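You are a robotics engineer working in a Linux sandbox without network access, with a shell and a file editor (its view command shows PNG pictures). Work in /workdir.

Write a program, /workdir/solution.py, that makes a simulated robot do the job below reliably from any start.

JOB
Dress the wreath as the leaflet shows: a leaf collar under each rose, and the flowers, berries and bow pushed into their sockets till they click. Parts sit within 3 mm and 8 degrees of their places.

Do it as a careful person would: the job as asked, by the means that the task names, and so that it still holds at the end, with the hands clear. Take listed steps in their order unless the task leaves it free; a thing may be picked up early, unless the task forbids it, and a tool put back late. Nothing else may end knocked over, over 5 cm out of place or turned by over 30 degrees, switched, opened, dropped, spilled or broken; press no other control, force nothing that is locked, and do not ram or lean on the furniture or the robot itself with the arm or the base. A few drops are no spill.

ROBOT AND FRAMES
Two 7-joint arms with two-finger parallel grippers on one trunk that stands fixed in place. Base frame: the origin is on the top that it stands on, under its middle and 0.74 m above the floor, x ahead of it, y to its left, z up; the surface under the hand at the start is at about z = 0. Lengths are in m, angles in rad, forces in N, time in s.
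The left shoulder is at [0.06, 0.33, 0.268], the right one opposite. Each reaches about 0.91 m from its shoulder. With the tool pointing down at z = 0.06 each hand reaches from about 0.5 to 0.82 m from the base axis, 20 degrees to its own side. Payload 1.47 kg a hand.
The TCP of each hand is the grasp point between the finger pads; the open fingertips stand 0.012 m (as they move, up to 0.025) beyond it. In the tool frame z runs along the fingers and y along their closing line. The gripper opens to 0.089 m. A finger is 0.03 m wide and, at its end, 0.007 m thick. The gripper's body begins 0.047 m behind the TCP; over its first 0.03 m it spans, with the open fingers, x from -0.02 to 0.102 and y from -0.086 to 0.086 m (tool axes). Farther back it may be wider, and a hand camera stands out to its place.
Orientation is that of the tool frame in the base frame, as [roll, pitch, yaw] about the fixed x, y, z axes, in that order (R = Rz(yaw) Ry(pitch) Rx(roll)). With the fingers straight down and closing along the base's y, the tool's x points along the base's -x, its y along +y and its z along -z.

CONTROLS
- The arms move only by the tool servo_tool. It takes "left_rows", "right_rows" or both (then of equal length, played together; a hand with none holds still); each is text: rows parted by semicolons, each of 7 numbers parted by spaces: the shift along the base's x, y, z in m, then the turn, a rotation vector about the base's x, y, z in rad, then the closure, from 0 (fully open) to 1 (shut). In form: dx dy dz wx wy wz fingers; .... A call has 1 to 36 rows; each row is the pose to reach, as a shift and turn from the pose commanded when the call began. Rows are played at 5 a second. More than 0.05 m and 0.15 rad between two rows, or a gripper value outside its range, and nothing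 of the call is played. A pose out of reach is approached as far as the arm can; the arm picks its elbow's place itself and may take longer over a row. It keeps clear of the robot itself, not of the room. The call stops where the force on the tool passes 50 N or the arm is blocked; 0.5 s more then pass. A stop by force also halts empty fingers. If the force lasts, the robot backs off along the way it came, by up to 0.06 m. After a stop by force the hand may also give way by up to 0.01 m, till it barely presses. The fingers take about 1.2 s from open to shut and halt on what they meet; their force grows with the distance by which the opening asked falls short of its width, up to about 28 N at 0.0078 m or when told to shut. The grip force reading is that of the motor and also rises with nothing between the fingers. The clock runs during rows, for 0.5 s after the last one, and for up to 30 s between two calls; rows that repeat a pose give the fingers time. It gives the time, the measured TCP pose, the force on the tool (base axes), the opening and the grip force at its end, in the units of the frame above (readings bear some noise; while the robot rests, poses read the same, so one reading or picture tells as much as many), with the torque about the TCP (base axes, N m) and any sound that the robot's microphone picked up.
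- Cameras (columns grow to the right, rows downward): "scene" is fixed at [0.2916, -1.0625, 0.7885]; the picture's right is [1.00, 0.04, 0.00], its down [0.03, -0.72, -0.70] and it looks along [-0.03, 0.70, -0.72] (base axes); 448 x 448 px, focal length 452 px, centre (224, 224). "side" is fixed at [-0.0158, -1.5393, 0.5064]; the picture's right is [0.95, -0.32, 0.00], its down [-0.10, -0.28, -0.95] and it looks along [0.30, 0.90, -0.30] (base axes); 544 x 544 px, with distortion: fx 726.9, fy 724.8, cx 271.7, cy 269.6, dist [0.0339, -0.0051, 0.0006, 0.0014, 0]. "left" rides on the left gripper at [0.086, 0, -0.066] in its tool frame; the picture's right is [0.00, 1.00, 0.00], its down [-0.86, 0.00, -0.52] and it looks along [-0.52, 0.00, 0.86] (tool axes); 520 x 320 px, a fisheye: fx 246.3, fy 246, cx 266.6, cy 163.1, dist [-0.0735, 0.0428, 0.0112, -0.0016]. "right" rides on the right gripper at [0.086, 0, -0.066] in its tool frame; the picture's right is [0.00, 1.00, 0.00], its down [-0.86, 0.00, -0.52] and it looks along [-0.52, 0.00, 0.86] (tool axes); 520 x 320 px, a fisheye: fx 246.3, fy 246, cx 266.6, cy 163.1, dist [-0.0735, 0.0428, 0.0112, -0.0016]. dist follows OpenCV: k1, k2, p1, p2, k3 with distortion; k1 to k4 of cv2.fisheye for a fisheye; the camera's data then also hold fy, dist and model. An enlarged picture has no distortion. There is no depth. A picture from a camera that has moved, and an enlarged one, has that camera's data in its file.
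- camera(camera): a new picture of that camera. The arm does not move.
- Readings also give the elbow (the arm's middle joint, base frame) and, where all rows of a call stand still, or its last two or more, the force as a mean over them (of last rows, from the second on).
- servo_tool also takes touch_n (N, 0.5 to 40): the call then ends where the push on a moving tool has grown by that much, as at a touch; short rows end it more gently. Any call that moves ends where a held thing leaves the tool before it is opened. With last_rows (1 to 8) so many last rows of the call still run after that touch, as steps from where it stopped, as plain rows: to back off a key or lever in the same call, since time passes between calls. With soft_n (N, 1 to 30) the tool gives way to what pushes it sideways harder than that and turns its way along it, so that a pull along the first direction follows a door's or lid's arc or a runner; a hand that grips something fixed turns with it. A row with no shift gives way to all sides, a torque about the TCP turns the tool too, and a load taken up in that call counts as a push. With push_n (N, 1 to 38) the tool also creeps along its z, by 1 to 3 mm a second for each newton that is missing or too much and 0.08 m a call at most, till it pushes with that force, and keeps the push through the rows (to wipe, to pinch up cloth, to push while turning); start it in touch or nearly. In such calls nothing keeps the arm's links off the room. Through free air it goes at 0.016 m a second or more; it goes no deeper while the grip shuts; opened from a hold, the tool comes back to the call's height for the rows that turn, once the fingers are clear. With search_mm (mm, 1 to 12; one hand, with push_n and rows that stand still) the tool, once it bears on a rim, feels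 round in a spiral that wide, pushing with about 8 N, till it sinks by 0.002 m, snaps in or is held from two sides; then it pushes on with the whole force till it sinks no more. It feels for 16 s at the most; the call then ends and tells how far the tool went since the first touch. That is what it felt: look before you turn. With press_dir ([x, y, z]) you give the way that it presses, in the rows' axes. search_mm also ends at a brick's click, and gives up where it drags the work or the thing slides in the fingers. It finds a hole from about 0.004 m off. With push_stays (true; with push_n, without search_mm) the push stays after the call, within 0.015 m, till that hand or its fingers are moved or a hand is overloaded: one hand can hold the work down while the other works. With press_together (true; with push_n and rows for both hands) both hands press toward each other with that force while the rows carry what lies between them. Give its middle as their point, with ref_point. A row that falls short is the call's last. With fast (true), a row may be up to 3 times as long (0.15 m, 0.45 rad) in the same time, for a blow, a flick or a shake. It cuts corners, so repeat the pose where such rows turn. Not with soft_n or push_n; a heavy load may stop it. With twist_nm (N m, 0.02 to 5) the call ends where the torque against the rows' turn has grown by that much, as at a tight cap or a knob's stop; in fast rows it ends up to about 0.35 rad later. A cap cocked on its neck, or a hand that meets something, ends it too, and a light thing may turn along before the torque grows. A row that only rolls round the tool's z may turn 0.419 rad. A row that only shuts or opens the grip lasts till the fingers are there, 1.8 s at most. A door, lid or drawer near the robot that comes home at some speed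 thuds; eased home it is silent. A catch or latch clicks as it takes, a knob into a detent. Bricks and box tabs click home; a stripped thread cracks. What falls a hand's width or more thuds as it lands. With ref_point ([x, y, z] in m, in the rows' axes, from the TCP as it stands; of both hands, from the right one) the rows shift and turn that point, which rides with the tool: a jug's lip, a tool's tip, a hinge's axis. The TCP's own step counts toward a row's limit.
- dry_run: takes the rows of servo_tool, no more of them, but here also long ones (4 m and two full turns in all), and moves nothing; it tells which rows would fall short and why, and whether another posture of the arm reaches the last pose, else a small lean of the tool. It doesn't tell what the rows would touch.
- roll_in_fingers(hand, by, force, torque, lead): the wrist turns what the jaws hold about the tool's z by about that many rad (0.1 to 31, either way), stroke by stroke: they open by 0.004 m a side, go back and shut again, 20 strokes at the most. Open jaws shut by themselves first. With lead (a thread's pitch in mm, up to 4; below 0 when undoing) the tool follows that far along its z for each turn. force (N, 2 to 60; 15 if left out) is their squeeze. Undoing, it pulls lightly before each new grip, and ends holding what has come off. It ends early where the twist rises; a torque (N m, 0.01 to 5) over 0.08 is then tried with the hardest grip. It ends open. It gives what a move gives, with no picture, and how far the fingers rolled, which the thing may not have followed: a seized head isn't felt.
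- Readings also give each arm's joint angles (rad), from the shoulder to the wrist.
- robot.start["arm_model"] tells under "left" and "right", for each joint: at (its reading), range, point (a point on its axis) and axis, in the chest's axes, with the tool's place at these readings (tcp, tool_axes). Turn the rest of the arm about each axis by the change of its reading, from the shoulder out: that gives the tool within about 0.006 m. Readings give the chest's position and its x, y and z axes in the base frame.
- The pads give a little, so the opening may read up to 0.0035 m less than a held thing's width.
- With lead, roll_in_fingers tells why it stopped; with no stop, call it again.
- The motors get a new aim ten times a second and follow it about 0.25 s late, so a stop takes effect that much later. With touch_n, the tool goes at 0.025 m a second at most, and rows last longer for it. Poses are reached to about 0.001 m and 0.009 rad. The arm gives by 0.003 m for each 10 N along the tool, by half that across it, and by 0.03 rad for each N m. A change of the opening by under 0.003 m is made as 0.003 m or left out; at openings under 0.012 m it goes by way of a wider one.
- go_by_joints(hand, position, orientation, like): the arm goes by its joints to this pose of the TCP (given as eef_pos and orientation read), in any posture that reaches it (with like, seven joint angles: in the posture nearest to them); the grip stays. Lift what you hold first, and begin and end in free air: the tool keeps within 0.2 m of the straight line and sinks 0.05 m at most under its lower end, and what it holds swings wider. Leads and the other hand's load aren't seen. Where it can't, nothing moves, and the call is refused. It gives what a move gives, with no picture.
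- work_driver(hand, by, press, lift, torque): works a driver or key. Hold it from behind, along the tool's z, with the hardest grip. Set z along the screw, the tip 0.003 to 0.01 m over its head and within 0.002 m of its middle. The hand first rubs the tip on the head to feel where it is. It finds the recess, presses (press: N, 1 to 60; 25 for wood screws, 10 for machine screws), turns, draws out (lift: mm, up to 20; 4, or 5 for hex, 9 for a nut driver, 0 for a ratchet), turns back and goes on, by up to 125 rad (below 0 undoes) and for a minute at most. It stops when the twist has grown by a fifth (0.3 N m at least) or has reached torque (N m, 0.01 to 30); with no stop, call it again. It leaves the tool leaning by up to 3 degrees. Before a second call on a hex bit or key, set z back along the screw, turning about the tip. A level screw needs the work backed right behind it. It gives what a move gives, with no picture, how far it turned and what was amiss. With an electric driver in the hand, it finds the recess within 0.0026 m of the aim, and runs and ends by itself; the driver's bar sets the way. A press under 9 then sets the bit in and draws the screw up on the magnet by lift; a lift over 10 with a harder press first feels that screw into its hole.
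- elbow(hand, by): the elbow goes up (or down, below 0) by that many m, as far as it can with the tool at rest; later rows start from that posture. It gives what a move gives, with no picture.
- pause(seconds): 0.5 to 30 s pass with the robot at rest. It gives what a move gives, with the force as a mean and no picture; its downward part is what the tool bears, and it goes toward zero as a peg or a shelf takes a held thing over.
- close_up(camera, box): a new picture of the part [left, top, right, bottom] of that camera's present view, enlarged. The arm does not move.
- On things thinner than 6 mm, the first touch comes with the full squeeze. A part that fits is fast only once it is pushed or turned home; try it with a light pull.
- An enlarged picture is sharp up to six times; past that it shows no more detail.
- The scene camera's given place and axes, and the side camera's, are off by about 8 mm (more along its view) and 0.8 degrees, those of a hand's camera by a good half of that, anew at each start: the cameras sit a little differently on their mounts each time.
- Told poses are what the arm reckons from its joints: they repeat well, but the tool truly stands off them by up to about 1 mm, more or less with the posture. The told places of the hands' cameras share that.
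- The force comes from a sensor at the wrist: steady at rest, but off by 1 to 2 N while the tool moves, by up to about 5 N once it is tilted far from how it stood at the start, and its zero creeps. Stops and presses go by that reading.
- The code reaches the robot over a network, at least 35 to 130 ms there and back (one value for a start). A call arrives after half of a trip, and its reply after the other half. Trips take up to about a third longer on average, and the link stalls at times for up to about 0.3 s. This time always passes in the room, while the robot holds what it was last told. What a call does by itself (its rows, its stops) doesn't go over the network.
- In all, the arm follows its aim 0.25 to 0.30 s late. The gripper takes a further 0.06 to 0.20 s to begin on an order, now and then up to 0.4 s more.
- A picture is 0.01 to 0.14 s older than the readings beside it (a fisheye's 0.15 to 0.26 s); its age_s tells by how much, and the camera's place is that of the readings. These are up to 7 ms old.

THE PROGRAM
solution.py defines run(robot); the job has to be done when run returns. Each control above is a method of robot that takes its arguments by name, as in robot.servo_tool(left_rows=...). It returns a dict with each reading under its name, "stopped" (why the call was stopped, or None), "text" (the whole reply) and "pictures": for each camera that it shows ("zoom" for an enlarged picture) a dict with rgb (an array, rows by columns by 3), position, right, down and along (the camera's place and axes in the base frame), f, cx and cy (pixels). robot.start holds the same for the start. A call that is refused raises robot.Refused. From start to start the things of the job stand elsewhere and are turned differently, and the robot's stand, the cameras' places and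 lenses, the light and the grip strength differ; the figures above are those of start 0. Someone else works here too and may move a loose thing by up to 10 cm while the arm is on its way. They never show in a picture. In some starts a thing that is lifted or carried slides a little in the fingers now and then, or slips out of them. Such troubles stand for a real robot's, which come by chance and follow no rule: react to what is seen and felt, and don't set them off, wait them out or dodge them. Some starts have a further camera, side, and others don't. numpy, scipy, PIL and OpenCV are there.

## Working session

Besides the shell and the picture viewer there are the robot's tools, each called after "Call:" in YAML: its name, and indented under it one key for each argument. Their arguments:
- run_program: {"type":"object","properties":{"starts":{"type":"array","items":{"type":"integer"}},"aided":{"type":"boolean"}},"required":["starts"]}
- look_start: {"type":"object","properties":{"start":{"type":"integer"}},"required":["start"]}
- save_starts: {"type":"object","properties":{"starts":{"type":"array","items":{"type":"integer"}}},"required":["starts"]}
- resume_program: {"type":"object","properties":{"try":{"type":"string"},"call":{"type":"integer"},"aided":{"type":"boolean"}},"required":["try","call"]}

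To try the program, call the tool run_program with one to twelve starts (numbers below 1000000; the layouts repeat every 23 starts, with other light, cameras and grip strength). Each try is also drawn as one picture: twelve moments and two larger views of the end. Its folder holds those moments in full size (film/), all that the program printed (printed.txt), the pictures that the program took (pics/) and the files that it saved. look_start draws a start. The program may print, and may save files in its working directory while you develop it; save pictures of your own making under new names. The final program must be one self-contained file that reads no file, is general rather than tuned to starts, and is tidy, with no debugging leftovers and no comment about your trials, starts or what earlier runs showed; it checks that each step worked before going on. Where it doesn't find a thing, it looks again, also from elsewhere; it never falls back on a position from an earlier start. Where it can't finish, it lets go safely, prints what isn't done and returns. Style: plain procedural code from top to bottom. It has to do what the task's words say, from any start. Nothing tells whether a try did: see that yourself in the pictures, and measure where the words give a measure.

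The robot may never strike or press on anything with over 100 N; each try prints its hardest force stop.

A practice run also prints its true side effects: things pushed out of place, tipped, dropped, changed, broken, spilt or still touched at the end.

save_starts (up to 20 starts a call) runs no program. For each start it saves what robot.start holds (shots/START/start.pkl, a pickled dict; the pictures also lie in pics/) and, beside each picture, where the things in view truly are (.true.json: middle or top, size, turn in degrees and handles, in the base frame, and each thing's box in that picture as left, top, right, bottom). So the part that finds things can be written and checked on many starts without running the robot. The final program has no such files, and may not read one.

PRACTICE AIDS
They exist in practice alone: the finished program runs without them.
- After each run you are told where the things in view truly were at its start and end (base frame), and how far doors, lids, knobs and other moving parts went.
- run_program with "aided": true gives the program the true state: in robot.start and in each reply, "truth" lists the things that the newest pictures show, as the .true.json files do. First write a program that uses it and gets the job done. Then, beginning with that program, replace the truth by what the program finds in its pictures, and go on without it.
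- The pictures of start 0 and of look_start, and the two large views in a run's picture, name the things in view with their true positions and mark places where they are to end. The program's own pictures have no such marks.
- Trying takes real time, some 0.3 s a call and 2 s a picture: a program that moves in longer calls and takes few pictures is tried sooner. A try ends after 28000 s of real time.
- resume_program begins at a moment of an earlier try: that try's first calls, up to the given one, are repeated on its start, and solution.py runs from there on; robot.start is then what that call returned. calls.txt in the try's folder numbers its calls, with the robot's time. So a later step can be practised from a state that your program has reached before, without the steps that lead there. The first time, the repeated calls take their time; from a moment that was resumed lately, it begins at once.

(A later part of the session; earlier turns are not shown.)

```bash
cd /workdir && sed -n 481,960p main.py
```

```text
def balls(hand, joints):
    """The middles of balls that cover the arm: 2 for its shoulder, 15 for its links, then its hand."""
    tcp, tool, spindles, pivots = chain(hand, joints)
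    forearm = spindles[4] * ((pivots[4] - pivots[3]) @ spindles[4])
    return np.array([pivots[i] + side * spindles[i] for i in (1, 3, 5) for side in (0.045, -0.045)]
                    + [pivots[1] + t * (pivots[2] - pivots[1]) for t in (0.3, 0.55, 0.8)]
                    + [pivots[4] - t * forearm for t in (0.2, 0.4, 0.6, 0.8, 1)]
                    + [tcp - back * tool[:, 2] for back in (0.33, 0.27, 0.21, 0.15, 0.09)]
                    + [tcp + tool @ p for p in ((0, 0.035, -0.03), (0, -0.035, -0.03), (0.06, 0, -0.08))]
                    + [tcp + 0.02 * tool[:, 2]])


def from_walls(points):
    corner, axes = world["corner"]
    return ((corner - points) @ axes)[..., :2].min()


def clearance(hand, joints, others):
    """The arm's room to spare from the table, the walls, the leaflet and the balls of the other arm."""
    middles = balls(hand, joints)
    links = middles[2:17]
    return min(from_walls(links), links[:, 2].min() - 0.07, cdist(links, world["leaflet points"]).min() - 0.01,
               cdist(middles[2:], others).min() - BALL - 0.015) - BALL


def parking(hand):
    if hand == "right":
        return shoulder(hand) + [0.12, -0.36, 0.05], facing(-0.6)
    return shoulder(hand) + [0.48, -0.09, 0.27], facing(-0.2, 0.3)


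def is_in_reach(hand, point, axes, others=None):
    """Whether the arm can take the pose beside the other arm's balls, or else with that arm parked."""
    joints = posture(hand, point, axes)
    return joints is not None and clearance(hand, joints, world["parked"][OTHER[hand]] if others is None else others) > 0


def fingertip(opening):
    """How far the fingertips stand beyond the TCP."""
    return 0.012 + 0.055 * (np.sqrt(1 - (0.6448 - (OPEN - opening) / 0.11) ** 2) - 0.7644)


def hand_boxes(opening, tip):
    """The half of the hand on the tool's +y side, as lowest and highest corners: finger, links, body, camera."""
    y = opening / 2
    return np.array([[(-0.015, y, tip - 0.012), (0.015, y + 0.007, tip)],
                     [(-0.015, y, tip - 0.045), (0.015, y + 0.015, tip - 0.012)],
                     [(-0.018, y, tip - 0.06), (0.018, y + 0.028, tip - 0.045)],
                     [(-0.018, 0, -0.11), (0.018, min(y + 0.05, 0.086), tip - 0.06)],
                     [(-0.035, 0, -0.17), (0.035, 0.055, -0.047)],
                     [(-0.058, 0, -0.26), (0.045, 0.045, -0.078)],
                     [(0.03, 0, -0.13), (0.108, 0.02, -0.047)]])


def box_corners(boxes, point, axes):
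    picks = [(i, j, k, side) for i in (0, 1) for j in (0, 1) for k in (0, 1) for side in (1, -1)]
    local = np.stack([boxes[:, [i, j, k], [0, 1, 2]] * [1, side, 1] for i, j, k, side in picks], 1)
    return local @ axes.T + point


def room(boxes, point, axes, cloud):
    """The hand's least distance from the table, the walls and a cloud of points."""
    ends = box_corners(boxes, point, axes)
    least = min((ends[..., 2].min(1) - floor(ends).max(1)).min(), from_walls(ends))
    local = (cloud - point) @ axes
    local[:, 1] = abs(local[:, 1])
    gaps = np.maximum(boxes[:, None, 0] - local, local - boxes[:, None, 1])
    return min(least, (np.linalg.norm(np.maximum(gaps, 0), axis=2) + np.minimum(gaps.max(2), 0)).min(initial=1))


def filled(part):
    """Points all over a part, about 5 mm apart."""
    kind, points = part["kind"], []
    for _, piece in SHAPES[kind]:
        points += [(t * piece[:, None] + (1 - t) * piece).reshape(-1, 3) for t in (0, 0.25, 0.5)]
    points = np.vstack(points)
    points = points[np.unique(np.rint(points / 0.005), axis=0, return_index=True)[1]]
    return (points - MIDDLE[kind] * UP) @ part["axes"].T + part["point"]


def obstacles(point, parts):
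    """Points on all that stands near the point."""
    ring = [r * heading(a) + SEAT * UP for r in np.linspace(0.1, 0.156, 8) for a in circle(120)]
    pegs = [lathe((5, 20), (5, 33)) + 0.093 * heading(a + np.pi / 4) for a in circle(4)]
    sockets = [lathe((6, 0), (6, -7)) + socket for socket in SOCKETS]
    holders = [lathe((4, 25), (8.5, 25), (8.5, 17)) + np.r_[holder, 0] for holder in HOLDERS]
    others = [filled(part) for part in parts + world["done"] if apart(part["point"], point) < 0.18]
    cloud = np.vstack([kit(np.vstack(ring + pegs + sockets + holders)), *others])
    return np.vstack([cloud[apart(cloud, point) < 0.15], world["tall"]])


def put_leaflet(x, y, yaw, spare):
    """Notes where the leaflet's easel and the walls stand, and keeps the arms that much farther from the easel."""
    foot = kit([x, y, 0])
    axes = world["axes"] @ turn(UP * (yaw - np.pi / 2)) @ turn([np.pi / 3, 0, 0])
    sheet = plane(foot + 0.15 * axes[:, 1] + spare * axes[:, 2], (0.215 + 3 * spare, 0.155), 0.014, axes)
    sides = [sheet[:, [0, -1]].reshape(-1, 3) * [1, 1, t] for t in np.arange(0, 1, 0.1)]
    column = lathe((68, 8), *((62, height) for height in range(20, 270, 15)))
    world["leaflet"], world["leaflet points"] = (foot, axes), np.vstack([sheet.reshape(-1, 3), *sides])
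    world["tall"] = np.vstack([world["leaflet points"]] + [column + shoulder(hand) * [1, 1, 0] for hand in OTHER])
    world["corner"] = kit(CORNER), world["axes"]


# ---------------------------------------------------------------- moving

def is_at(hand, point, axes, tolerance):
    tcp, tool = pose(hand)
    return np.linalg.norm(tcp - point) < tolerance and np.linalg.norm(turn_between(tool, axes)) < 3 * tolerance + 0.008


def aim(hand):
    """The pose last commanded. The tool lands a little off it by chance, so moves are reckoned from it."""
    return world["aim"][hand] if is_at(hand, *world["aim"][hand], 0.002) else pose(hand)


def rows_text(hand, poses):
    tcp, tool = aim(hand)
    rows = [(*(point - tcp), *turn_between(tool, axes), 1 - world["opening"][hand] / OPEN) for point, axes in poses]
    return ";".join(" ".join("%.5f" % v for v in row) for row in rows)


def follow(hand, point, axes, step=0.025, rest=0, **how):
    """Moves the tool a short way in a straight line. Returns the robot's reply."""
    tcp, tool = aim(hand)
    spin = turn_between(tool, axes)
    n = min(int(max(np.linalg.norm(point - tcp) / step, np.linalg.norm(spin) / 0.1)) + 1, 36 - rest)
    path = [(tcp + (point - tcp) * t, turn(spin * t) @ tool) for t in np.arange(1, n + 1) / n]
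    reply = call("servo_tool", **{hand + "_rows": rows_text(hand, path + path[-1:] * rest)}, **how)
    way = unit(point - tcp + 1e-9)
    world["aim"][hand] = tcp + way * ((pose(hand)[0] - tcp) @ way) if reply["stopped"] else point, axes
    return reply


def shift(hand, by, **how):
    tcp, tool = aim(hand)
    return follow(hand, tcp + by, tool, **how)


def grip(hand, opening):
    world["opening"][hand] = opening
    shift(hand, np.zeros(3), rest=1)
    return width_of(hand)


def open_wide(hand):
    """Takes the empty fingers out of their camera's view."""
    if world["opening"][hand] != OPEN:
        world["opening"][hand] = OPEN
        follow(hand, *raised(hand, *aim(hand)), rest=2)


def joints_of(hand):
    return np.array(world["now"][hand + "_joint angles"])


def outline(hand):
    """Boxes round the hand and what it holds."""
    boxes, held = hand_boxes(max(width_of(hand), world["opening"][hand]), 0.025), world["held"][hand]
    if held is None:
        return boxes
    low, high = corners(held).min(0), corners(held).max(0)
    return np.vstack([boxes, [[(low[0], 0, low[2]), (high[0], max(high[1], -low[1]), high[2])]]])


def raised(hand, point, axes, lift=0.0):
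    """The pose straight above in which the hand passes over all the parts, and that much higher."""
    lowest = box_corners(outline(hand), point, axes)[..., 2].min()
    return point + UP * (max(0, CRUISE + 0.005 - lowest) + lift), axes


def route(hand, poses, others):
    """Postures that lead from above the tool to above the first pose, clear of everything. None if there are none."""
    boxes, start = outline(hand), joints_of(hand)

    def spare(joints):
        tcp, tool, _, _ = chain(hand, joints)
        return min(box_corners(boxes, tcp, tool)[..., 2].min() - CRUISE + 0.01, clearance(hand, joints, others),
                   room(boxes, tcp, tool, world["tall"]) - 0.008)

    def over(end, lift):
        point, axes = raised(hand, *end, lift)
        inward = unit((shoulder(hand) - point) * [1, 1, 0]) * (apart(point, shoulder(hand)) > 0.45)
        return posture(hand, point + 0.5 * lift * inward, axes)

    goal = over(poses[0], 0)
    if goal is None or spare(goal) < -0.006 or not all(is_in_reach(hand, *p, others) for p in poses):
        return None
    least = min(0, spare(start) - 0.002, spare(goal) - 0.001)
    hub = posture(hand, shoulder(hand) * [1, 0.6, 0] + [0.36, 0, 0.25], facing(0))
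    for lift in (0.05, 0.11, 0.2):
        first, last = over(pose(hand), lift), over(poses[0], lift)
        for stops in ([], [last], [first], [first, last], [hub], [first, hub, last]):
            way = [start] + stops + [goal]
            if all(stop is not None for stop in stops) and all(
                    spare(joints) > least for a, b in zip(way, way[1:])
                    for joints in np.linspace(a, b, int(np.max(abs(b - a) / STRIDES) * 8) + 2)[1:]):
                return way
    return None


def travel(hand, point, axes, then=()):
    """Takes the tool to the pose, if that and the poses to follow are in reach. The other arm makes way."""
    other, load, poses = OTHER[hand], world["held"][hand], [(point, axes), *then]
    if not is_at(hand, *raised(hand, *aim(hand)), 0.006):
        follow(hand, *raised(hand, *aim(hand)))
    has_come = world["held"][hand] is load and go(hand, poses)
    if not has_come and world["held"][hand] is load and not is_at(other, *parking(other), 0.02):
        has_come = route(hand, poses, world["parked"][other]) and go(other, [parking(other)]) and go(hand, poses)
    if not has_come or world["held"][hand] is not load:
        return False
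    drop = raised(hand, point, axes)[0][2] - point[2]
    if drop > 0 or then:
        if "every row is in reach" not in call("dry_run", **{hand + "_rows": rows_text(hand, poses)})["text"]:
            return False
    if drop > 0.02:
        follow(hand, point, axes, step=0.005, rest=1, touch_n=6)
    elif not is_at(hand, point, axes, 0.002):
        follow(hand, point, axes, step=0.015, rest=1)
    return is_at(hand, point, axes, 0.004) and world["held"][hand] is load


def go(hand, poses):
    """Goes by the joints, in short strides, to above the first of the poses."""
    way = route(hand, poses, balls(OTHER[hand], joints_of(OTHER[hand])))
    if way is None:
        return False
    point, axes = raised(hand, *poses[0])
    stops = [joints for a, b in zip(way, way[1:]) for joints in np.linspace(a, b, int(np.max(abs(b - a) / STRIDES)) + 2)[1:]]
    for joints in stops:
        tcp, tool = (point, axes) if joints is stops[-1] else chain(hand, joints)[:2]
        try:
            reply = call("go_by_joints", hand=hand, position=(tcp + world["offset"][hand]).tolist(),
                         orientation=Rotation.from_matrix(tool).as_euler("xyz").tolist(), like=joints.tolist())
        except world["robot"].Refused as e:
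            print("   refused", hand, tcp.round(3), joints.round(2), e)
            return False
        world["aim"][hand] = tcp, tool
        if reply["stopped"]:
            return False
    return True


def choices(hand, options, boxes, cloud, least):
    """Of options (cost, point, axes), those that are clear and that the arm can reach and back out of, the best first.

    Tight room and a stretched arm add to the cost.
    """
    tool = pose(hand)[1]
    queue = [(cost + 0.01 * (3 - np.sum(tool * axes)), i, "room") for i, (cost, _, axes) in enumerate(options)]
    heapq.heapify(queue)
    while queue:
        cost, i, to_check = heapq.heappop(queue)
        _, point, axes = options[i]
        if to_check == "room":
            space = room(boxes, point, axes, cloud)
            if space >= least:
                heapq.heappush(queue, (cost + 100 * max(0, 0.008 - space), i, "reach"))
        elif to_check == "reach":
            if is_in_reach(hand, point, axes) and is_in_reach(hand, backed_off(point, axes), axes):
                elbow = posture(hand, backed_off(point, axes), axes)[3]
                heapq.heappush(queue, (cost + 0.3 * max(0, 1.5 - elbow), i, "nothing"))
        else:
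            yield point, axes


# ---------------------------------------------------------------- finding the wreath, the leaflet and the parts

def find_wreath(cams):
    """The rough place of the green ring."""
    grid = plane(np.array([0.4, -0.1, SEAT]), 0.65, 0.005)
    green = 0
    for cam in cams:
        a, b, light = cv2.split(patch(cam, grid))
        green = np.maximum(green, np.float32((a > 0.12) & (b < 0.1) & (light < -0.2) & (light > -2)))
    r = np.linalg.norm(plane(np.zeros(3), 0.16, 0.005), axis=2)
    ring, hole = np.float32((r > 0.10) & (r < 0.15)), np.float32(r < 0.08)
    _, _, _, (i, j) = cv2.minMaxLoc(cv2.filter2D(green, -1, ring / ring.sum() - hole / hole.sum()))
    return grid[j, i] * [1, 1, 0]


def socket_map(cam, centre, half, res):
    """How much each place at the sockets' height looks like a socket's light rim and dark hole."""
    r = np.linalg.norm(plane(np.zeros(3), 0.008, res), axis=2)
    rim = blur(np.float32((r > 0.003) & (r < 0.0058)) - 0.5 * np.float32(r < 0.0028), 0.0006 / res)
    grid, edge = plane(centre, half + 0.008, res), len(r) // 2
    tint = patch(cam, grid)
    score = cv2.matchTemplate(np.exp(tint[..., 2] + tint[..., 0] / 3), rim, cv2.TM_CCOEFF_NORMED)
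    return score, grid[edge:-edge, edge:-edge], tint[edge:-edge, edge:-edge]


def place_sockets(cams, rough):
    """The wreath's place and turn, from the pattern of its sockets and the teal patch."""
    scores, grids, tint = zip(*(socket_map(cam, rough + SOCKET_TOP * UP, 0.19, MM) for cam in cams))
    score = blur(sum(np.maximum(score, 0) ** 4 for score in scores), 1.5)
    teal = blur(np.max([colours(t, MM)["bow"] for t in tint], 0), 8)
    n, best = len(score) // 2, (-1, None, None)
    for yaw in circle(240):
        spots = np.rint(SOCKETS @ turn(UP * yaw).T / MM).astype(int) + n
        windows = [np.s_[j - 50:j + 51, i - 50:i + 51] for i, j, _ in spots]
        _, top, _, (i, j) = cv2.minMaxLoc(sum(score[w] for w in windows) * (1 + teal[windows[0]]))
        if top > best[0]:
            best = top, grids[0][n - 50 + j, n - 50 + i] * [1, 1, 0], yaw
    return np.r_[best[1], best[2]]


def find_socket(cam, point, half):
    """Where the picture shows a socket near the point, at the point's height. None if it shows none."""
    res = 0.0004
    score, grid, _ = socket_map(cam, point, half, res)
    _, top, _, (i, j) = cv2.minMaxLoc(score)
    if top < 0.6 or not (0 < i < len(score) - 1 and 0 < j < len(score) - 1):
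        return None
    fraction = [(a - c) / (2 * (a - 2 * b + c) - 1e-9) for a, b, c in (score[j, i - 1:i + 2], score[j - 1:j + 2, i])]
    return grid[j, i] + res * np.r_[fraction, 0]


def solve_mount(cams, rough):
    """The camera's offset on its mount and the wreath's place and turn that explain the sockets in all pictures."""
    def sockets(x):
        return SOCKETS @ turn(UP * x[9]).T + x[6:9]

    def errors(x):
        shown = [project(remounted(cam, x), sockets(x)) for cam in cams]
        return np.r_[np.ravel([shown[n][k] - uv for n, k, uv in seen]), 75 * x[:3], 40 * x[3:6], 300 * x[8]]

    x = np.r_[np.zeros(6), place_sockets(cams, rough)]
    for half in (0.016, 0.005, 0.006, 0.003):
        mounted = [remounted(cam, x) for cam in cams]
        if half == 0.006:
            x[6:] = place_sockets(mounted, x[6:9])
        seen = [(n, k, find_socket(cam, point, half)) for n, cam in enumerate(mounted) for k, point in enumerate(sockets(x))]
        seen = [(n, k, project(mounted[n], point)) for n, k, point in seen if point is not None]
        if len(seen) < 8 * len(cams):
            return None
        x = least_squares(errors, x, loss="soft_l1", f_scale=0.5).x
    print("   calibrated", len(cams), len(seen), errors(x)[:-7].std().round(2), (x[6:] * 1000).round(1))
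    return x if np.median(abs(errors(x))) < 0.5 else None


def calibrate(hand):
    """Looks at the wreath with the hand turned several ways. Returns what solve_mount finds, or None."""
    middle = world["origin"] + SOCKET_TOP * UP
    outward, cams = bearing(middle - shoulder(hand)), []
    for spin, lean, height in ((2.1, 0, 0.2), (0, 0, 0.2), (-2.1, 0, 0.2), (0, 0.44, 0.18)):
        if travel(hand, middle + height * UP, facing(outward + spin, lean)):
            cams.append(snap(hand, middle, 0.18))
    x = solve_mount(cams, world["origin"]) if len(cams) >= 3 else None
    if x is not None:
        between = 0.13 * np.array([unit((a + b) * [1, 1, 0]) for a, b in zip(SOCKETS[1:], SOCKETS[2:])]) + SEAT * UP
        moss = np.vstack([patch(remounted(cam, x), [between @ turn(UP * x[9]).T + x[6:9]])[0] for cam in cams])
        world["moss"] = np.median(moss[moss[:, 2] > -2.5, 0])
    return x


def find_leaflet():
    """Finds the leaflet by its six printed rings, which are dark round a light middle."""
    cams = []
    for side in (1, -1):
        if travel("right", kit([0, 0.2 * side, 0.27]), world["axes"] @ facing(np.pi - 0.5 * side, -0.44)):
            cams.append(snap("right"))
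    return fit_leaflet(cams)


def fit_leaflet(cams):
    rings = np.array([(u + r * 1.1 * np.cos(a), v + r * 0.95 * np.sin(a), 0) for r in (0.039, 0.022)
                      for u in (-0.135, 0, 0.135) for v in (0.068, 0.192) for a in circle(12)])
    places = plane(np.array([0.23, 0, 0]), (0.05, 0.12), 0.004).reshape(-1, 3)
    best = (0.15 * len(cams), None)
    for yaw in np.arange(-0.21, 0.22, 0.03):
        points = kit(places[:, None] + rings @ (turn(UP * (yaw - np.pi / 2)) @ turn([np.pi / 3, 0, 0])).T)
        light = [np.clip(patch(cam, points)[..., 2], -1.5, 0).reshape(len(places), 2, -1).mean(2) for cam in cams]
        contrast = sum((pair[:, 1] - pair[:, 0] for pair in light), np.zeros(len(places)))
        if contrast.max() > best[0]:
            best = contrast.max(), (*places[contrast.argmax(), :2], yaw)
    print("   leaflet", round(best[0], 2), np.round(best[1], 3))
    return best[1]


def set_up():
    """Finds the wreath and the leaflet, and brings both arms' cameras and poses into one frame."""
    cams, solved = [camera(picture) for picture in world["now"]["pictures"].values()], {}
    for _ in range(4):
        world["origin"] = find_wreath(cams)
        put_leaflet(0.21, 0, 0, 0.025)
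        for hand in ("left", "right"):
            x = solved[hand] if hand in solved else calibrate(hand)
            if x is not None:
                solved[hand], world["origin"], world["axes"] = x, x[6:9], turn(UP * x[9])
                put_leaflet(0.21, 0, 0, 0.025)
        if len(solved) == 2:
            for hand, x in solved.items():
                world["mount"][hand], world["offset"][hand] = x[:6], x[6:9] - world["origin"]
            leaflet = find_leaflet()
            if leaflet:
                put_leaflet(*leaflet, 0.004)
            return True
        cams = [camera(call("camera", camera=name)["pictures"][name]) for name in ("scene", "left", "right")]
    return False


def views_of(hand, point, out, up, radius, first=0.0):
    """Pictures of the point from three sides, as far apart as the arm can get."""
    open_wide(hand)
    boxes, lens, options = hand_boxes(OPEN, 0.012), world["lens"][hand]["position"], []
    for angle in first + circle(12):
        for farther, spin in ((1, 0), (1, 0.6), (1, -0.6), (1.5, 0)):
            axes = facing(angle + spin)
            tcp = point + farther * out * heading(angle) + up * UP - axes @ lens
            if room(boxes, tcp, axes, world["tall"]) > 0.02 and is_in_reach(hand, tcp, axes):
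                options.append((heading(angle), posture(hand, tcp, axes)[6], tcp, axes))
                break
    wrist, cams = joints_of(hand)[6], []
    while len(options) + len(cams) >= 3 and len(cams) < 3:
        taken = [unit((cam["position"] - point) * [1, 1, 0]) for cam in cams]
        trios = itertools.combinations(options, 3 - len(cams))
        trio = max(trios, key=lambda trio: spread(taken + [o[0] for o in trio]) - 0.01 * min(abs(o[1] - wrist) for o in trio))
        ends = (min(trio, key=lambda o: o[1]), max(trio, key=lambda o: o[1]))
        chosen = min(ends, key=lambda o: abs(o[1] - wrist))
        options = [o for o in options if o is not chosen]
        if travel(hand, *chosen[2:]):
            cams.append(snap(hand, point, radius) if radius else snap(hand))
            wrist = chosen[1]
    return cams


def spread(directions):
    gaps = [np.linalg.norm(a - b) for a, b in itertools.combinations(directions, 2)]
    return min(gaps) + sum(gaps)


def survey(first):
    """Notes roughly where all the loose parts are. Each survey looks from other sides."""
    cams = []
    for y in (-0.34, 0, 0.3):
        cams += views_of("right", kit([0, y, 0.02]), 0.15, 0.3, None, first)
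    if cams:
        world["parts"] = spot(cams, world["origin"], (0.36, 0.64))
    print("   survey", len(cams), [(p["kind"], *p["point"][:2].round(2).tolist()) for p in world["parts"]])


def look(hand, point, first):
    """Fits all the loose parts near the point. False if the hand cannot get a good look."""
    cams = views_of(hand, np.r_[point[:2], 0.03], 0.14, 0.19, 0.13, first)
    if len(cams) < 2:
        return False
    fitted = [fit(part["kind"], cams, part["point"]) for part in spot(cams, point, 0.12)]
    found = []
    for part in sorted(fitted, key=lambda part: -part["score"]):
        is_new = all(np.linalg.norm(part["point"] - other["point"]) > 0.025 for other in found)
        if is_new and part["score"] > 0.35 and 0 < part["point"][2] < 0.11 and is_loose(part):
            found.append(part)
    world["parts"] = found + [old for old in world["parts"] if apart(old["point"], point) > 0.07
                              and all(apart(old["point"], new["point"]) > 0.025 for new in found)]
    print("   look", hand, [describe(p) for p in fitted])
    return True


def describe(p):
    return "%s %s %.0fdeg %.2f" % (p["kind"], (p["point"] * 1000).round(1), np.degrees(np.arccos(np.clip(p["axes"][2, 2], -1, 1))), p.get("score", 0))


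# ---------------------------------------------------------------- picking up and putting down

# How far the tool may lean with its camera above it and with its camera under it, and at a socket.
MOST_LEAN, LEAST_LEAN, SOCKET_LEAN = 1.1, -0.63, 0.9


def boxes_for(width):
    return hand_boxes(width + 0.012, fingertip(width))


def backed_off(point, axes):
    return point + axes[:, 2] * 0.055 / axes[2, 2]


def gripped(part, tcp, tool):
    """The part in the tool's frame once the fingers have centred it."""
    return {"kind": part["kind"], "point": (part["point"] - tcp) @ tool * [1, 0, 1], "axes": tool.T @ part["axes"]}
```

```bash
cd /workdir && sed -n 961,1424p main.py
```

```text
def tool_for(held, point, axes):
    """The tool's pose that puts the held part at a pose."""
    tool = axes @ held["axes"].T
    return point - tool @ held["point"], tool


def insertions(hand, held, socket, others, least):
    """The tool's poses, clear and in reach, at which the held part is home in the socket."""
    kind, seat = held["kind"], seated(held["kind"], socket)
    if lean_of(held["axes"].T) > SOCKET_LEAN:
        return iter(())
    options = [(0, *tool_for(held, seat["point"], seat["axes"] @ turn(UP * spin)))
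               for spin in circle(1 if kind == "bow" else 36)]
    return choices(hand, options, boxes_for(WIDTH[kind]), obstacles(seat["point"], others), least)


def will_fit(hand, held, socket, others):
    """Whether the hand can serve the socket with this grip, with room and reach to spare."""
    spare = (0.015 if held["kind"] == "collar" else 0.025) * unit((kit(SOCKETS[socket]) - shoulder(hand)) * [1, 1, 0])
    return any(is_in_reach(hand, point + spare, tool) and is_in_reach(hand, point - spare, tool)
               for point, tool in insertions(hand, held, socket, others, 0.003))


def effort(tool, askew, serves):
    """The cost of a grip. Those that serve the socket cost least, then those that let the hand right the part most."""
    cost = abs(askew) if serves else 2 + 2 * max(0.1 * abs(askew), askew - MOST_LEAN, LEAST_LEAN - askew)
    return cost + 0.5 * lean_of(tool) + 0.5 * max(0, lean_of(tool) - 0.5) + 0.7 * abs(tool[2, 1])


def grasps(hand, part, socket, others):
    """Ways to grip a part's head, or a collar's hub, across its axis."""
    kind, axes, options, serves = part["kind"], part["axes"], [], {}
    if kind != "bow":
        axes = swing(UP, axes[:, 2]) @ turn(UP * (bearing(axes[:, 2]) + np.pi / 2))
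    for spin in circle(2 if kind == "bow" else 24):
        for askew in (0, 0.2, -0.2) if kind == "collar" else circle(36) - np.pi:
            tool, key = axes @ facing(spin + np.pi / 2, askew), (askew, spin * (kind == "bow"))
            if lean_of(tool) > MOST_LEAN:
                continue
            depths = np.array(DEPTHS[kind]) - {"collar": 0.015, "bow": 0.009}.get(kind, 0) * abs(np.sin(askew))
            points = [part["point"] - (fingertip(WIDTH[kind]) - depth) * tool[:, 2] for depth in depths]
            if key not in serves:
                serves[key] = will_fit(hand, gripped(part, points[0], tool), socket, others)
            cost = effort(tool, askew, serves[key])
            for rank, point in enumerate(points):
                for side in (0,) if kind == "bow" else (0, 0.006, -0.006):
                    options.append((cost + 0.15 * rank + 30 * abs(side), point + side * tool[:, 0], tool))
    return options


def level_grasps(part):
    """Last ways to get a round head out of a tight place: the fingers close level, askew to its axis."""
    kind, options = part["kind"], []
    for angle, lean, depth in itertools.product(circle(24), np.linspace(-1, 1, 11), DEPTHS[kind]):
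        tool = facing(angle, lean)
        askew = abs(tool[:, 1] @ part["axes"][:, 2])
        if askew < 0.65:
            options.append((10 + askew - 50 * depth, part["point"] - (fingertip(WIDTH[kind]) - depth) * tool[:, 2], tool))
    return options


def stem_grasps(part):
    """Ways to take an upturned bow by its stem, with a corner of the fingers and short of its ribbons."""
    stem, options = part["point"] + (0.005 - MIDDLE["bow"]) * part["axes"][:, 2], []
    for spin, askew in itertools.product(circle(24), circle(36) - np.pi):
        tool = part["axes"] @ facing(spin, askew)
        across, _, along = part["axes"][:, 2] @ tool
        if lean_of(tool) < MOST_LEAN and along > -0.01:
            inset = 0.009 / (abs(across) + along)
            corner = np.sign(across) * (0.015 - inset), 0, fingertip(STEM_WIDTH) - inset
            options.append((effort(tool, askew, False), stem - tool @ corner, tool))
    return options


def let_go(hand, width):
    """Opens just enough and draws the fingers back along themselves."""
    world["held"][hand] = None
    grip(hand, min(max(width, width_of(hand)) + 0.011, OPEN))
    tcp, tool = aim(hand)
    follow(hand, backed_off(tcp, tool), tool, step=0.015)


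def lifting_force(hand):
    return -world["now"][hand + "_ft_force"][2]


def lift(hand, unladen):
    """Lifts the held part. It weighs next to nothing, so if it feels heavy it is caught, and is put back."""
    point, tool = aim(hand)
    shift(hand, 0.03 * UP, step=0.008)
    if lifting_force(hand) < unladen + 1.5 or not holds(hand):
        return True
    print("   heavy", unladen, lifting_force(hand))
    held = world["held"][hand]
    follow(hand, point, tool, step=0.003, touch_n=6)
    let_go(hand, WIDTH[held["kind"]])
    world["parts"].append({"kind": held["kind"], "point": point + tool @ held["point"], "axes": tool @ held["axes"], "score": 1})
    return False


def is_still_there(hand, part, least, tolerance):
    views = [view(snap(hand, part["point"], 0.07), part["kind"], part["point"], 0.5 * MM)]
    score, point, _ = climb(part["kind"], views, part["point"], part["axes"], 0.002, 0.0002, 2)
    print("   check", round(score, 2), ((point - part["point"]) * 1000).round(1))
    return score > least and apart(point, part["point"]) < tolerance


def pick(hand, part, socket, failures):
    """Picks the part up for the socket. None if the hand has no way to it, else whether it worked."""
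    others = [other for other in world["parts"] if other is not part]
    if part["kind"] == "bow" and part["axes"][2, 2] < 0.5:
        width, options = STEM_WIDTH, stem_grasps(part)
    else:
        width, options = WIDTH[part["kind"]], grasps(hand, part, socket, others)
    if part["kind"] not in ("bow", "collar"):
        options += level_grasps(part)
    ways = choices(hand, options, boxes_for(width), obstacles(part["point"], others), 0.0015 - 0.001 * failures)
    for point, axes in itertools.islice(ways, 25):
        if travel(hand, backed_off(point, axes), axes, [(point, axes)]):
            break
    else:
        return None
    print("   grasp lean %.0f askew %.0f room %.1f" % (np.degrees(lean_of(axes)), np.degrees(lean_of(part["axes"].T @ axes)), 1000 * room(boxes_for(width), point, axes, obstacles(part["point"], others))))
    grip(hand, width + 0.012)
    if not failures and not is_still_there(hand, part, 0.15, 0.005):
        return False
    unladen = lifting_force(hand)
    follow(hand, point, axes, step=0.005, touch_n=4)
    print("   reached", ((pose(hand)[0] - point) * 1000).round(1))
    if not is_at(hand, point, axes, 0.004) or not 0.6 * width - 0.002 < grip(hand, 0.0) < 1.2 * width + 0.001:
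        print("   no grip", width_of(hand))
        let_go(hand, width)
        return False
    print("   width", width_of(hand), world["now"][hand + "_ft_force"])
    world["held"][hand] = gripped(part, *pose(hand))
    world["parts"] = others
    return lift(hand, unladen)


def lay_down(hand):
    """Puts the held part on a free place of the board, as nearly upright as the hand can lean.

    The place and the turn differ from time to time, so that a grip which was barred need not be barred again.
    """
    world["laid"] += 1
    held, stands, way = world["held"][hand], [], 2.4 * world["laid"]
    boxes = boxes_for(WIDTH[held["kind"]])
    for lean, sideways in itertools.product(np.arange(-1.1, 1.11, 0.1), (0, 0.15, -0.15, 0.4, -0.4, 0.7, -0.7)):
        tool = facing(0, lean) @ turn([sideways, 0, 0])
        part_low, hand_low = (corners(held) @ tool[2]).min(), box_corners(boxes, 0, tool)[..., 2].min()
        low = min(part_low, hand_low - 0.004)
        cost = np.arccos(np.clip(tool[2] @ held["axes"][:, 2], -1, 1)) + 40 * (part_low - low) + 0.1 * abs(sideways)
        if lean_of(tool) < MOST_LEAN + 0.01 and part_low - low < 0.025:
            stands += [(cost - 0.04 * np.cos(spin - way), low, turn(UP * spin) @ tool) for spin in circle(24)]
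    places = kit(plane(np.array([0, 0.29, BOARD_TOP]), (0.1, 0.06), 0.02).reshape(-1, 3))
    taken = [part["point"] for part in world["parts"]] + [world["origin"]]
    for _ in range(4):
        space = np.min([apart(places, point) for point in taken], 0)
        place = places[np.argmax(np.minimum(space, 0.12) - 0.1 * apart(places, kit([0, 0.28, 0] + 0.03 * heading(way))))]
        taken.append(place)
        options = [(cost, place - tool @ held["point"] * [1, 1, 0] - low * UP, tool) for cost, low, tool in stands]
        for point, tool in itertools.islice(choices(hand, options, boxes, obstacles(place, world["parts"]), 0.002), 40):
            if travel(hand, point + 0.03 * UP, tool, [(point, tool), (backed_off(point, tool), tool)]):
                follow(hand, point - 0.003 * UP, tool, step=0.003, touch_n=3)
                print("   laid down, lean %.0f, tilt %.0f, height %.1f" % (np.degrees(lean_of(tool)), np.degrees(np.arccos(np.clip(tool[2] @ held["axes"][:, 2], -1, 1))), 1000 * (pose(hand)[0] - point)[2]))
                if holds(hand) and pose(hand)[0][2] < point[2] + 0.015:
                    let_go(hand, WIDTH[held["kind"]])
                    world["parts"].append({"kind": held["kind"], "point": place + 0.02 * UP, "axes": np.eye(3), "score": 1})
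            if not holds(hand):
                return
            if world["now"]["stopped"]:
                break


# ---------------------------------------------------------------- fitting a part to the wreath

# Heights over a part's seat: clear of the socket, standing on its rim, and well inside it.
HOVER, ON_RIM, INSIDE = 0.020, 0.013, 0.009


def station():
    """A point over the free end of the board, and the pose from which the left camera sees it against bare wood."""
    options = []
    for point in kit([(x, y, 0.125) for x in (0.08, 0.04, 0.0) for y in (0.39, 0.35)]):
        outward = bearing(point - shoulder("right"))
        back, watcher = facing(outward, 0.62)[:, 0], facing(outward, -0.18)
        eye = point + 0.315 * back - watcher @ world["lens"]["left"]["position"]
        behind = point - back * (point[2] - 0.04) / back[2]
        if is_in_reach("left", eye, watcher):
            options.append((min([0.075] + [apart(behind, part["point"]) for part in world["parts"]]), point, eye, watcher))
    return max(options, key=lambda option: option[0])[1:]


def measure():
    """Measures how the part sits in the right hand: the left camera watches its stem while the hand rolls."""
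    held, cams, (middle, eye, watcher) = world["held"]["right"], [], station()
    open_wide("left")
    if not (is_at("left", eye, watcher, 0.005) or travel("left", eye, watcher)):
        return False
    rolls = np.array([-1.57, 1.57, 2.8] if held["axes"][0, 2] > 0.1 else [-1.57, 0, 1.57])
    for roll in rolls * (1 if joints_of("right")[6] < 0 else -1):
        tool = facing(bearing(middle - shoulder("right")), 0.42) @ turn(UP * roll)
        if not (holds("right") and travel("right", middle - tool @ held["point"], tool)):
            return False
        cams.append(seen_from(snap("left", middle + 0.01 * tool[:, 2], 0.056), *pose("right")))
    part = fit_stem(held, cams, width_of("right")) if holds("right") else None
    if part:
        world["held"]["right"] = part
    return part is not None


def finger_mask(v, width, sides):
    """Where a view in the tool's frame shows the ends of the fingers on these sides."""
    mask = np.zeros(v["tints"].shape[:2], np.float32)
    for side, (thick, short) in itertools.product(sides, ((0.007, 0), (0.013, 0.0105))):
        box = list(itertools.product((0.0155, -0.0155), side * (width / 2 + np.array([0, thick])),
                                     fingertip(width) - np.array([short, 0.05])))
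        cv2.fillConvexPoly(mask, cv2.convexHull(np.rint(project(v, box) * 16).astype(np.int32)), 1, shift=4)
    return mask


def stem_views(cams, kind, width):
    """Views of a held part. The arms reckon a little differently, so the views are set right by the fingers."""
    res, edge, views, agreement = 0.25 * MM, 32, [], 0
    for cam in cams:
        v = view(cam, kind, fingertip(width) * UP, res, is_held=True)
        a, b, light = cv2.split(v["tints"])
        black = ramp(-light - 1.3, 0.8) * ramp(0.3 - abs(a - 0.05), 0.1)
        mask = finger_mask(v, width, (1, -1))
        ends = abs(np.arange(len(mask)) - v["centre"][1])[:, None] < 0.022 / res
        template = ((blur(mask, 2) - blur(mask, 8)) * ends)[edge:-edge, edge:-edge]
        agreement += cv2.matchTemplate(black, template, cv2.TM_CCORR) * abs(unit(cam["position"])[1])
        views.append(v | {"dark": 2 * ramp(-light - 0.6, 0.8) * ramp(a + 0.1, 0.2) - 1})
    for v in views:
        v["centre"] = v["centre"] + cv2.minMaxLoc(agreement)[3] - edge
        front = finger_mask(v, width, [side for side in (1, -1) if side * v["position"][1] > -0.1])
        v["dark"] = blur(v["dark"] * (1 - cv2.dilate(front, np.ones((5, 5)))), 0.0006 / res)
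    return views


def stem_contrast(v, tips, ways):
    """For each guess at the stem, how much darker it is than what lies beside it and beyond its tip."""
    along, aside, weights = np.transpose(
        [(h, side * r, w) for h in range(2, 14, 2) for side in (1, -1) for r, w in ((1.5, 1), (3.5, -1))]
        + [(1, 0, 4), (-1, 0, -4)])
    across = np.cross(ways, tips - v["position"])
    across /= np.linalg.norm(across, axis=1)[:, None]
    points = tips[:, None] + MM * (along[:, None] * ways[:, None] + aside[:, None] * across[:, None])
    uv = project(v, points).astype(np.float32)
    return cv2.remap(v["dark"], uv[..., 0], uv[..., 1], cv2.INTER_LINEAR) @ weights / abs(weights).sum()


def fit_stem(held, cams, width):
    """The held part's pose in the hand, from its stem. None if the pictures do not show the stem plainly."""
    kind, views = held["kind"], stem_views(cams, held["kind"], width)

    def best_of(tips, tops):
        ways = (tops - tips) / np.linalg.norm(tops - tips, axis=1)[:, None]
        strain = (tips + MIDDLE[kind] * ways - held["point"]) / [0.03, 0.015, 0.05]
        i = np.argmax(sum(stem_contrast(v, tips, ways) for v in views) - (strain ** 2).sum(1))
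        return tips[i], ways[i]

    cube = np.array(list(itertools.product(np.arange(-0.018, 0.0181, 0.0015), repeat=3)))
    tip, way = best_of(held["point"] - MIDDLE[kind] * held["axes"][:, 2] + cube, held["point"])
    moves = np.array(list(itertools.product((0, 1, -1), repeat=6)))
    for step in np.repeat([0.001, 0.0005, 0.0002, 0.0001], 4):
        tip, way = best_of(tip + step * moves[:, :3], tip + 0.012 * way + step * moves[:, 3:])
    contrasts = [stem_contrast(v, tip[None], way[None])[0] for v in views]
    point, axes = tip + MIDDLE[kind] * way, swing(held["axes"][:, 2], way) @ held["axes"]
    if kind == "bow":
        axes = max((axes @ turn(UP * a) for a in np.arange(-0.3, 0.3, 0.01)), key=lambda r: match(kind, views, point, r))
    print("   measured", kind, "moved", ((point - held["point"]) * 1000).round(1), "turned", np.degrees(turn_between(held["axes"], axes)).round(),
          "contrast", np.round(contrasts, 2), "aside", (views[0]["centre"] - np.array(views[0]["dark"].shape) // 2) * 0.25)
    return {"kind": kind, "point": point, "axes": axes} if min(contrasts) > 0.2 and np.mean(contrasts) > 0.4 else None


def sight(hand, socket):
    """How far off its place the hand's own camera sees the socket, from straight above. None if it sees none."""
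    top, tools = kit(SOCKETS[socket]), [facing(angle) for angle in circle(8)]
    if not holds(hand):
        open_wide(hand)
    options = [(0, top + 0.115 * UP - 0.07 * tool[:, 0], tool) for tool in tools]
    for point, tool in itertools.islice(choices(hand, options, outline(hand), world["tall"], 0.01), 3):
        found = find_socket(snap(hand, top, 0.035), top, 0.012) if travel(hand, point, tool) else None
        print("   sight", socket, None if found is None else ((found - top) * 1000).round(1))
        if found is not None:
            return found - top
    return None


def insert(hand, home, tool):
    """Lowers the held part from above its socket to the pose home. True if it went on, or clicked in."""
    kind, unladen = world["held"][hand]["kind"], lifting_force(hand)

    def lower(depth, step, force):
        said = follow(hand, home + aside - depth * UP, tool, step=step, touch_n=force)["text"]
        print("   probe", force, "height %.1f" % (1000 * (pose(hand)[0] - home)[2]), "snap" in said)
        return (pose(hand)[0] - home)[2], "snap" in said

    for aside in [np.zeros(3)] + [0.0015 * heading(n * np.pi / 3) for n in (0, 2, 4, 1, 3, 5)]:
        if aside.any():
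            follow(hand, home + aside + HOVER * UP, tool)
        height, clicked = lower(0.0005, 0.0015, 4)
        if kind != "collar" and ON_RIM > height > INSIDE and holds(hand):
            height, clicked = lower(0.0005, 0.001, 10)
        if height < INSIDE or not holds(hand):
            break
    if kind == "collar" and height < INSIDE and holds(hand):
        return True
    for force in (11, 17, 17, 24):
        if height < INSIDE and holds(hand) and not clicked:
            if force == 24 or (force > 11 and height > 0.0025):
                let_settle(hand, home + aside + 0.001 * UP)
            height, clicked = lower(0.009, 0.001, force)
    if not clicked:
        lift(hand, unladen)
    return clicked


def let_settle(hand, point):
    """Loosens the grip so that a stem wedged askew in its socket can stand straight, and grips again at the point."""
    grip(hand, width_of(hand) + 0.006)
    follow(hand, point, aim(hand)[1], step=0.0015, touch_n=3)
    print("   settled", grip(hand, 0.0))


def fit_to_wreath(hand, socket, offset):
    """Puts the held part in its socket, which was seen this far off its place. True if it is home."""
    kind = world["held"][hand]["kind"]
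    for attempt in range(1 if kind == "collar" else 3):
        if not (holds(hand) and any(insertions(hand, world["held"][hand], socket, world["parts"], 0))):
            return False
        if kind != "collar" and not measure():
            return False
        offset = sight(hand, socket) if attempt or offset is None else offset
        if offset is None or not holds(hand):
            return False
        for point, tool in itertools.islice(insertions(hand, world["held"][hand], socket, world["parts"], 0.001), 12):
            home = point + offset
            if travel(hand, home + HOVER * UP, tool, [(home, tool), (backed_off(home, tool), tool)]) or not holds(hand):
                break
        else:
            return False
        print("   socket", socket, "lean %.0f" % np.degrees(lean_of(tool)))
        if holds(hand) and insert(hand, home, tool):
            part = seated(kind, socket)
            if kind == "collar":
                part["axes"] = tool @ world["held"][hand]["axes"]
            let_go(hand, WIDTH[kind])
            world["done"].append(part)
            print("%s in socket %d at %.0f s" % (kind, socket, world["now"]["clock"]))
            return kind != "collar" or has_collar(hand, socket, offset)
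    return False


def has_collar(hand, socket, offset):
    """Looks whether the socket's collar sits round it. One that does not is to be found and fitted again."""
    collar = next(part for part in world["done"] if part["socket"] == socket)
    others = [part for part in world["done"] if part is not collar]
    world["done"] = others
    if is_still_there(hand, collar | {"point": collar["point"] + offset}, 0.6, 0.003):
        world["done"] = others + [collar]
        return True
    world["fallen"] = "collar", collar["point"]
    return False


def open_jobs(kinds):
    """The parts of these kinds that are still to be fitted, each with its socket."""
    jobs = [(kind, socket) for kind in kinds for socket, shown in enumerate(LAYOUT)
            if shown == kind or (kind == "collar" and shown in ROSES)]
    return [job for job in jobs if all(job != (part["kind"], part["socket"]) for part in world["done"])]


def fetch(hand, part, failures):
    """Tries to bring the part to its socket. None if the hand has no way to it, else whether it got hold of it."""
    kind = part["kind"]
    socket = (max if hand == "left" else min)(socket for _, socket in open_jobs([kind]))
    can_fit = hand == "right" or kind == "collar"
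    offset = sight(hand, socket) if can_fit else None
    if kind in ROSES and offset is not None and not has_collar(hand, socket, offset):
        return True
    if not look(hand, part["point"], 0.25 * failures):
        return None
    near = [other for other in world["parts"] if other["kind"] == kind and apart(other["point"], part["point"]) < 0.04]
    if not near:
        return False
    part = min(near, key=lambda other: apart(other["point"], part["point"]))
    picked = pick(hand, part, socket, failures)
    if holds(hand) and can_fit:
        fit_to_wreath(hand, socket, offset)
    if holds(hand):
        lay_down(hand)
    return picked


def find_fallen():
    """Looks for a part that has slipped out of the fingers: first where it fell, then everywhere."""
    (kind, point), world["fallen"] = world["fallen"], None
    known = [part["point"] for part in world["parts"] if part["kind"] == kind]
    look("right", point, 0) or look("left", point, 0)
    if not any(part["kind"] == kind and all(apart(part["point"], old) > 0.03 for old in known) for part in world["parts"]):
        survey(0.35)


def dress():
    """Fits the parts, always one of the leaflet's first step that is not finished."""
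    tried, surveys, idle, most = [], 0, 0, 0

    def failures(part):
        return sum(old["kind"] == part["kind"] and apart(old["point"], part["point"]) < 0.03 for old in tried)

    def rank(part):
        is_on_wreath = apart(part["point"], world["origin"]) < 0.16
        return (-min(part["score"], 0.7), failures(part), not is_on_wreath, kinds.index(part["kind"]),
                apart(part["point"], kit([0, 0.15, 0])))

    while any(map(open_jobs, STEPS)) and not any(world["held"].values()) and idle < 25 and surveys < 5:
        kinds, idle = [kind for kind, _ in next(filter(None, map(open_jobs, STEPS)))], idle + 1
        if world["fallen"]:
            find_fallen()
        world["parts"] = list(filter(is_loose, world["parts"]))
        wanted = [part for part in world["parts"] if part["kind"] in kinds and failures(part) < 4]
        if not wanted:
            surveys += 1
            survey(0.7 * surveys)
            continue
        part = min(wanted, key=rank)
        print(describe(part), failures(part))
        far = part["kind"] == "collar" and in_kit(part["point"])[1] > 0.36
        for hand in ("left", "right") if far else ("right", "left"):
            picked = fetch(hand, part, failures(part))
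            if picked is not None:
                break
        if not picked:
            tried.append(part)
        if len(world["done"]) > most:
            surveys, idle, most = 0, 0, len(world["done"])


def begin(robot):
    start, hands = robot.start, ("left", "right")
    world.update(robot=robot, now=dict(start), arms=start["arm_model"], axes=np.eye(3), parts=[], done=[],
                 offset=dict.fromkeys(hands, np.zeros(3)), mount=dict.fromkeys(hands, np.zeros(6)),
                 opening=dict.fromkeys(hands, OPEN), held=dict.fromkeys(hands), fallen=None, laid=0)
    world["aim"] = {hand: pose(hand) for hand in hands}
    world["lens"] = {hand: seen_from(camera(start["pictures"][hand]), *pose(hand)) for hand in hands}
    world["parked"] = {hand: balls(hand, posture(hand, *parking(hand))) for hand in hands}


def run(robot):
    begin(robot)
    if set_up():
        survey(0.0)
        dress()
    for hand in OTHER:
        if holds(hand):
            shift(hand, (BOARD_TOP - pose(hand)[0][2]) * UP, step=0.005, touch_n=3)
            let_go(hand, width_of(hand))
        travel(hand, *parking(hand))
    left_over = ["%s at socket %d" % job for step in STEPS for job in open_jobs(step)]
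    print("Not done: " + ", ".join(left_over) if left_over else "The wreath is dressed.")
```

```bash
cd /workdir && grep -h "   leaflet" runs/0[23][0-9]_start*/out.txt | awk '{print $3}' | sort -n | tr '\n' ' '; echo; grep -h "calibrated" runs/03[0-9]_start*/out.txt | awk '{print $3,$4,$5}' | sort | uniq -c | sort -k2,3n | head -20; grep -c "refused" runs/03*_start*/out.txt | grep -v ":0"; awk 'length>120{print FILENAME": "FNR": "length}' main.py; cat ed.py; ls runs/039_start42 | grep -v pkl | head -30; head -5 runs/039_start42/calls.txt
```

```text
0.91 1.05 1.12 1.18 1.21 1.22 1.22 1.22 1.22 1.23 1.24 1.27 1.27 1.28 1.28 1.29 1.29 1.3 1.31 1.31 1.31 1.35 1.36 1.37 1.38 1.38 1.39 1.39 1.39 1.4 1.41 1.44 1.47 1.47 1.5 
      1 4 50 0.11
      1 4 51 0.12
      1 4 51 0.13
      1 4 51 0.16
      1 4 52 0.11
      1 4 52 0.14
      1 4 52 0.18
      1 4 52 0.22
      1 4 52 0.24
      1 4 53 0.11
      2 4 51 0.15
      2 4 53 0.12
      2 4 53 0.13
      2 4 53 0.15
      2 4 53 0.17
      3 4 52 0.13
      3 4 52 0.16
      3 4 53 0.14
      3 4 53 0.16
      4 4 52 0.12
runs/034_start36/out.txt:1
runs/034_start38/out.txt:36
runs/034_start48/out.txt:1
runs/037_start36/out.txt:1
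main.py: 386: 121
main.py: 388: 122
main.py: 419: 122
main.py: 422: 121
main.py: 462: 121
main.py: 517: 121
main.py: 710: 125
main.py: 813: 125
main.py: 898: 126
main.py: 941: 150
main.py: 1020: 122
main.py: 1059: 129
main.py: 1085: 204
main.py: 1121: 121
main.py: 1127: 206
main.py: 1130: 124
main.py: 1152: 123
main.py: 1233: 121
main.py: 1234: 146
main.py: 1235: 123
main.py: 1364: 123
class Ed:
    def __init__(s,path='main.py'): s.path=path; s.s=open(path).read()
    def rep(s,a,b,n=1):
        assert s.s.count(a)>=1,a
        assert n==0 or s.s.count(a)==1,('several',a)
        s.s=s.s.replace(a,b)
    def between(s,a,b,new):
        i=s.s.index(a); j=s.s.index(b,i); s.s=s.s[:i]+new+s.s[j:]
    def save(s): open(s.path,'w').write(s.s)
calls.txt
film
film.png
log.txt
out.txt
pics
printed.txt
solution.py
1 3.5 s go_by_joints
2 6.7 s go_by_joints
3 7.8 s pause
4 7.8 s close_up
5 11.0 s go_by_joints
```

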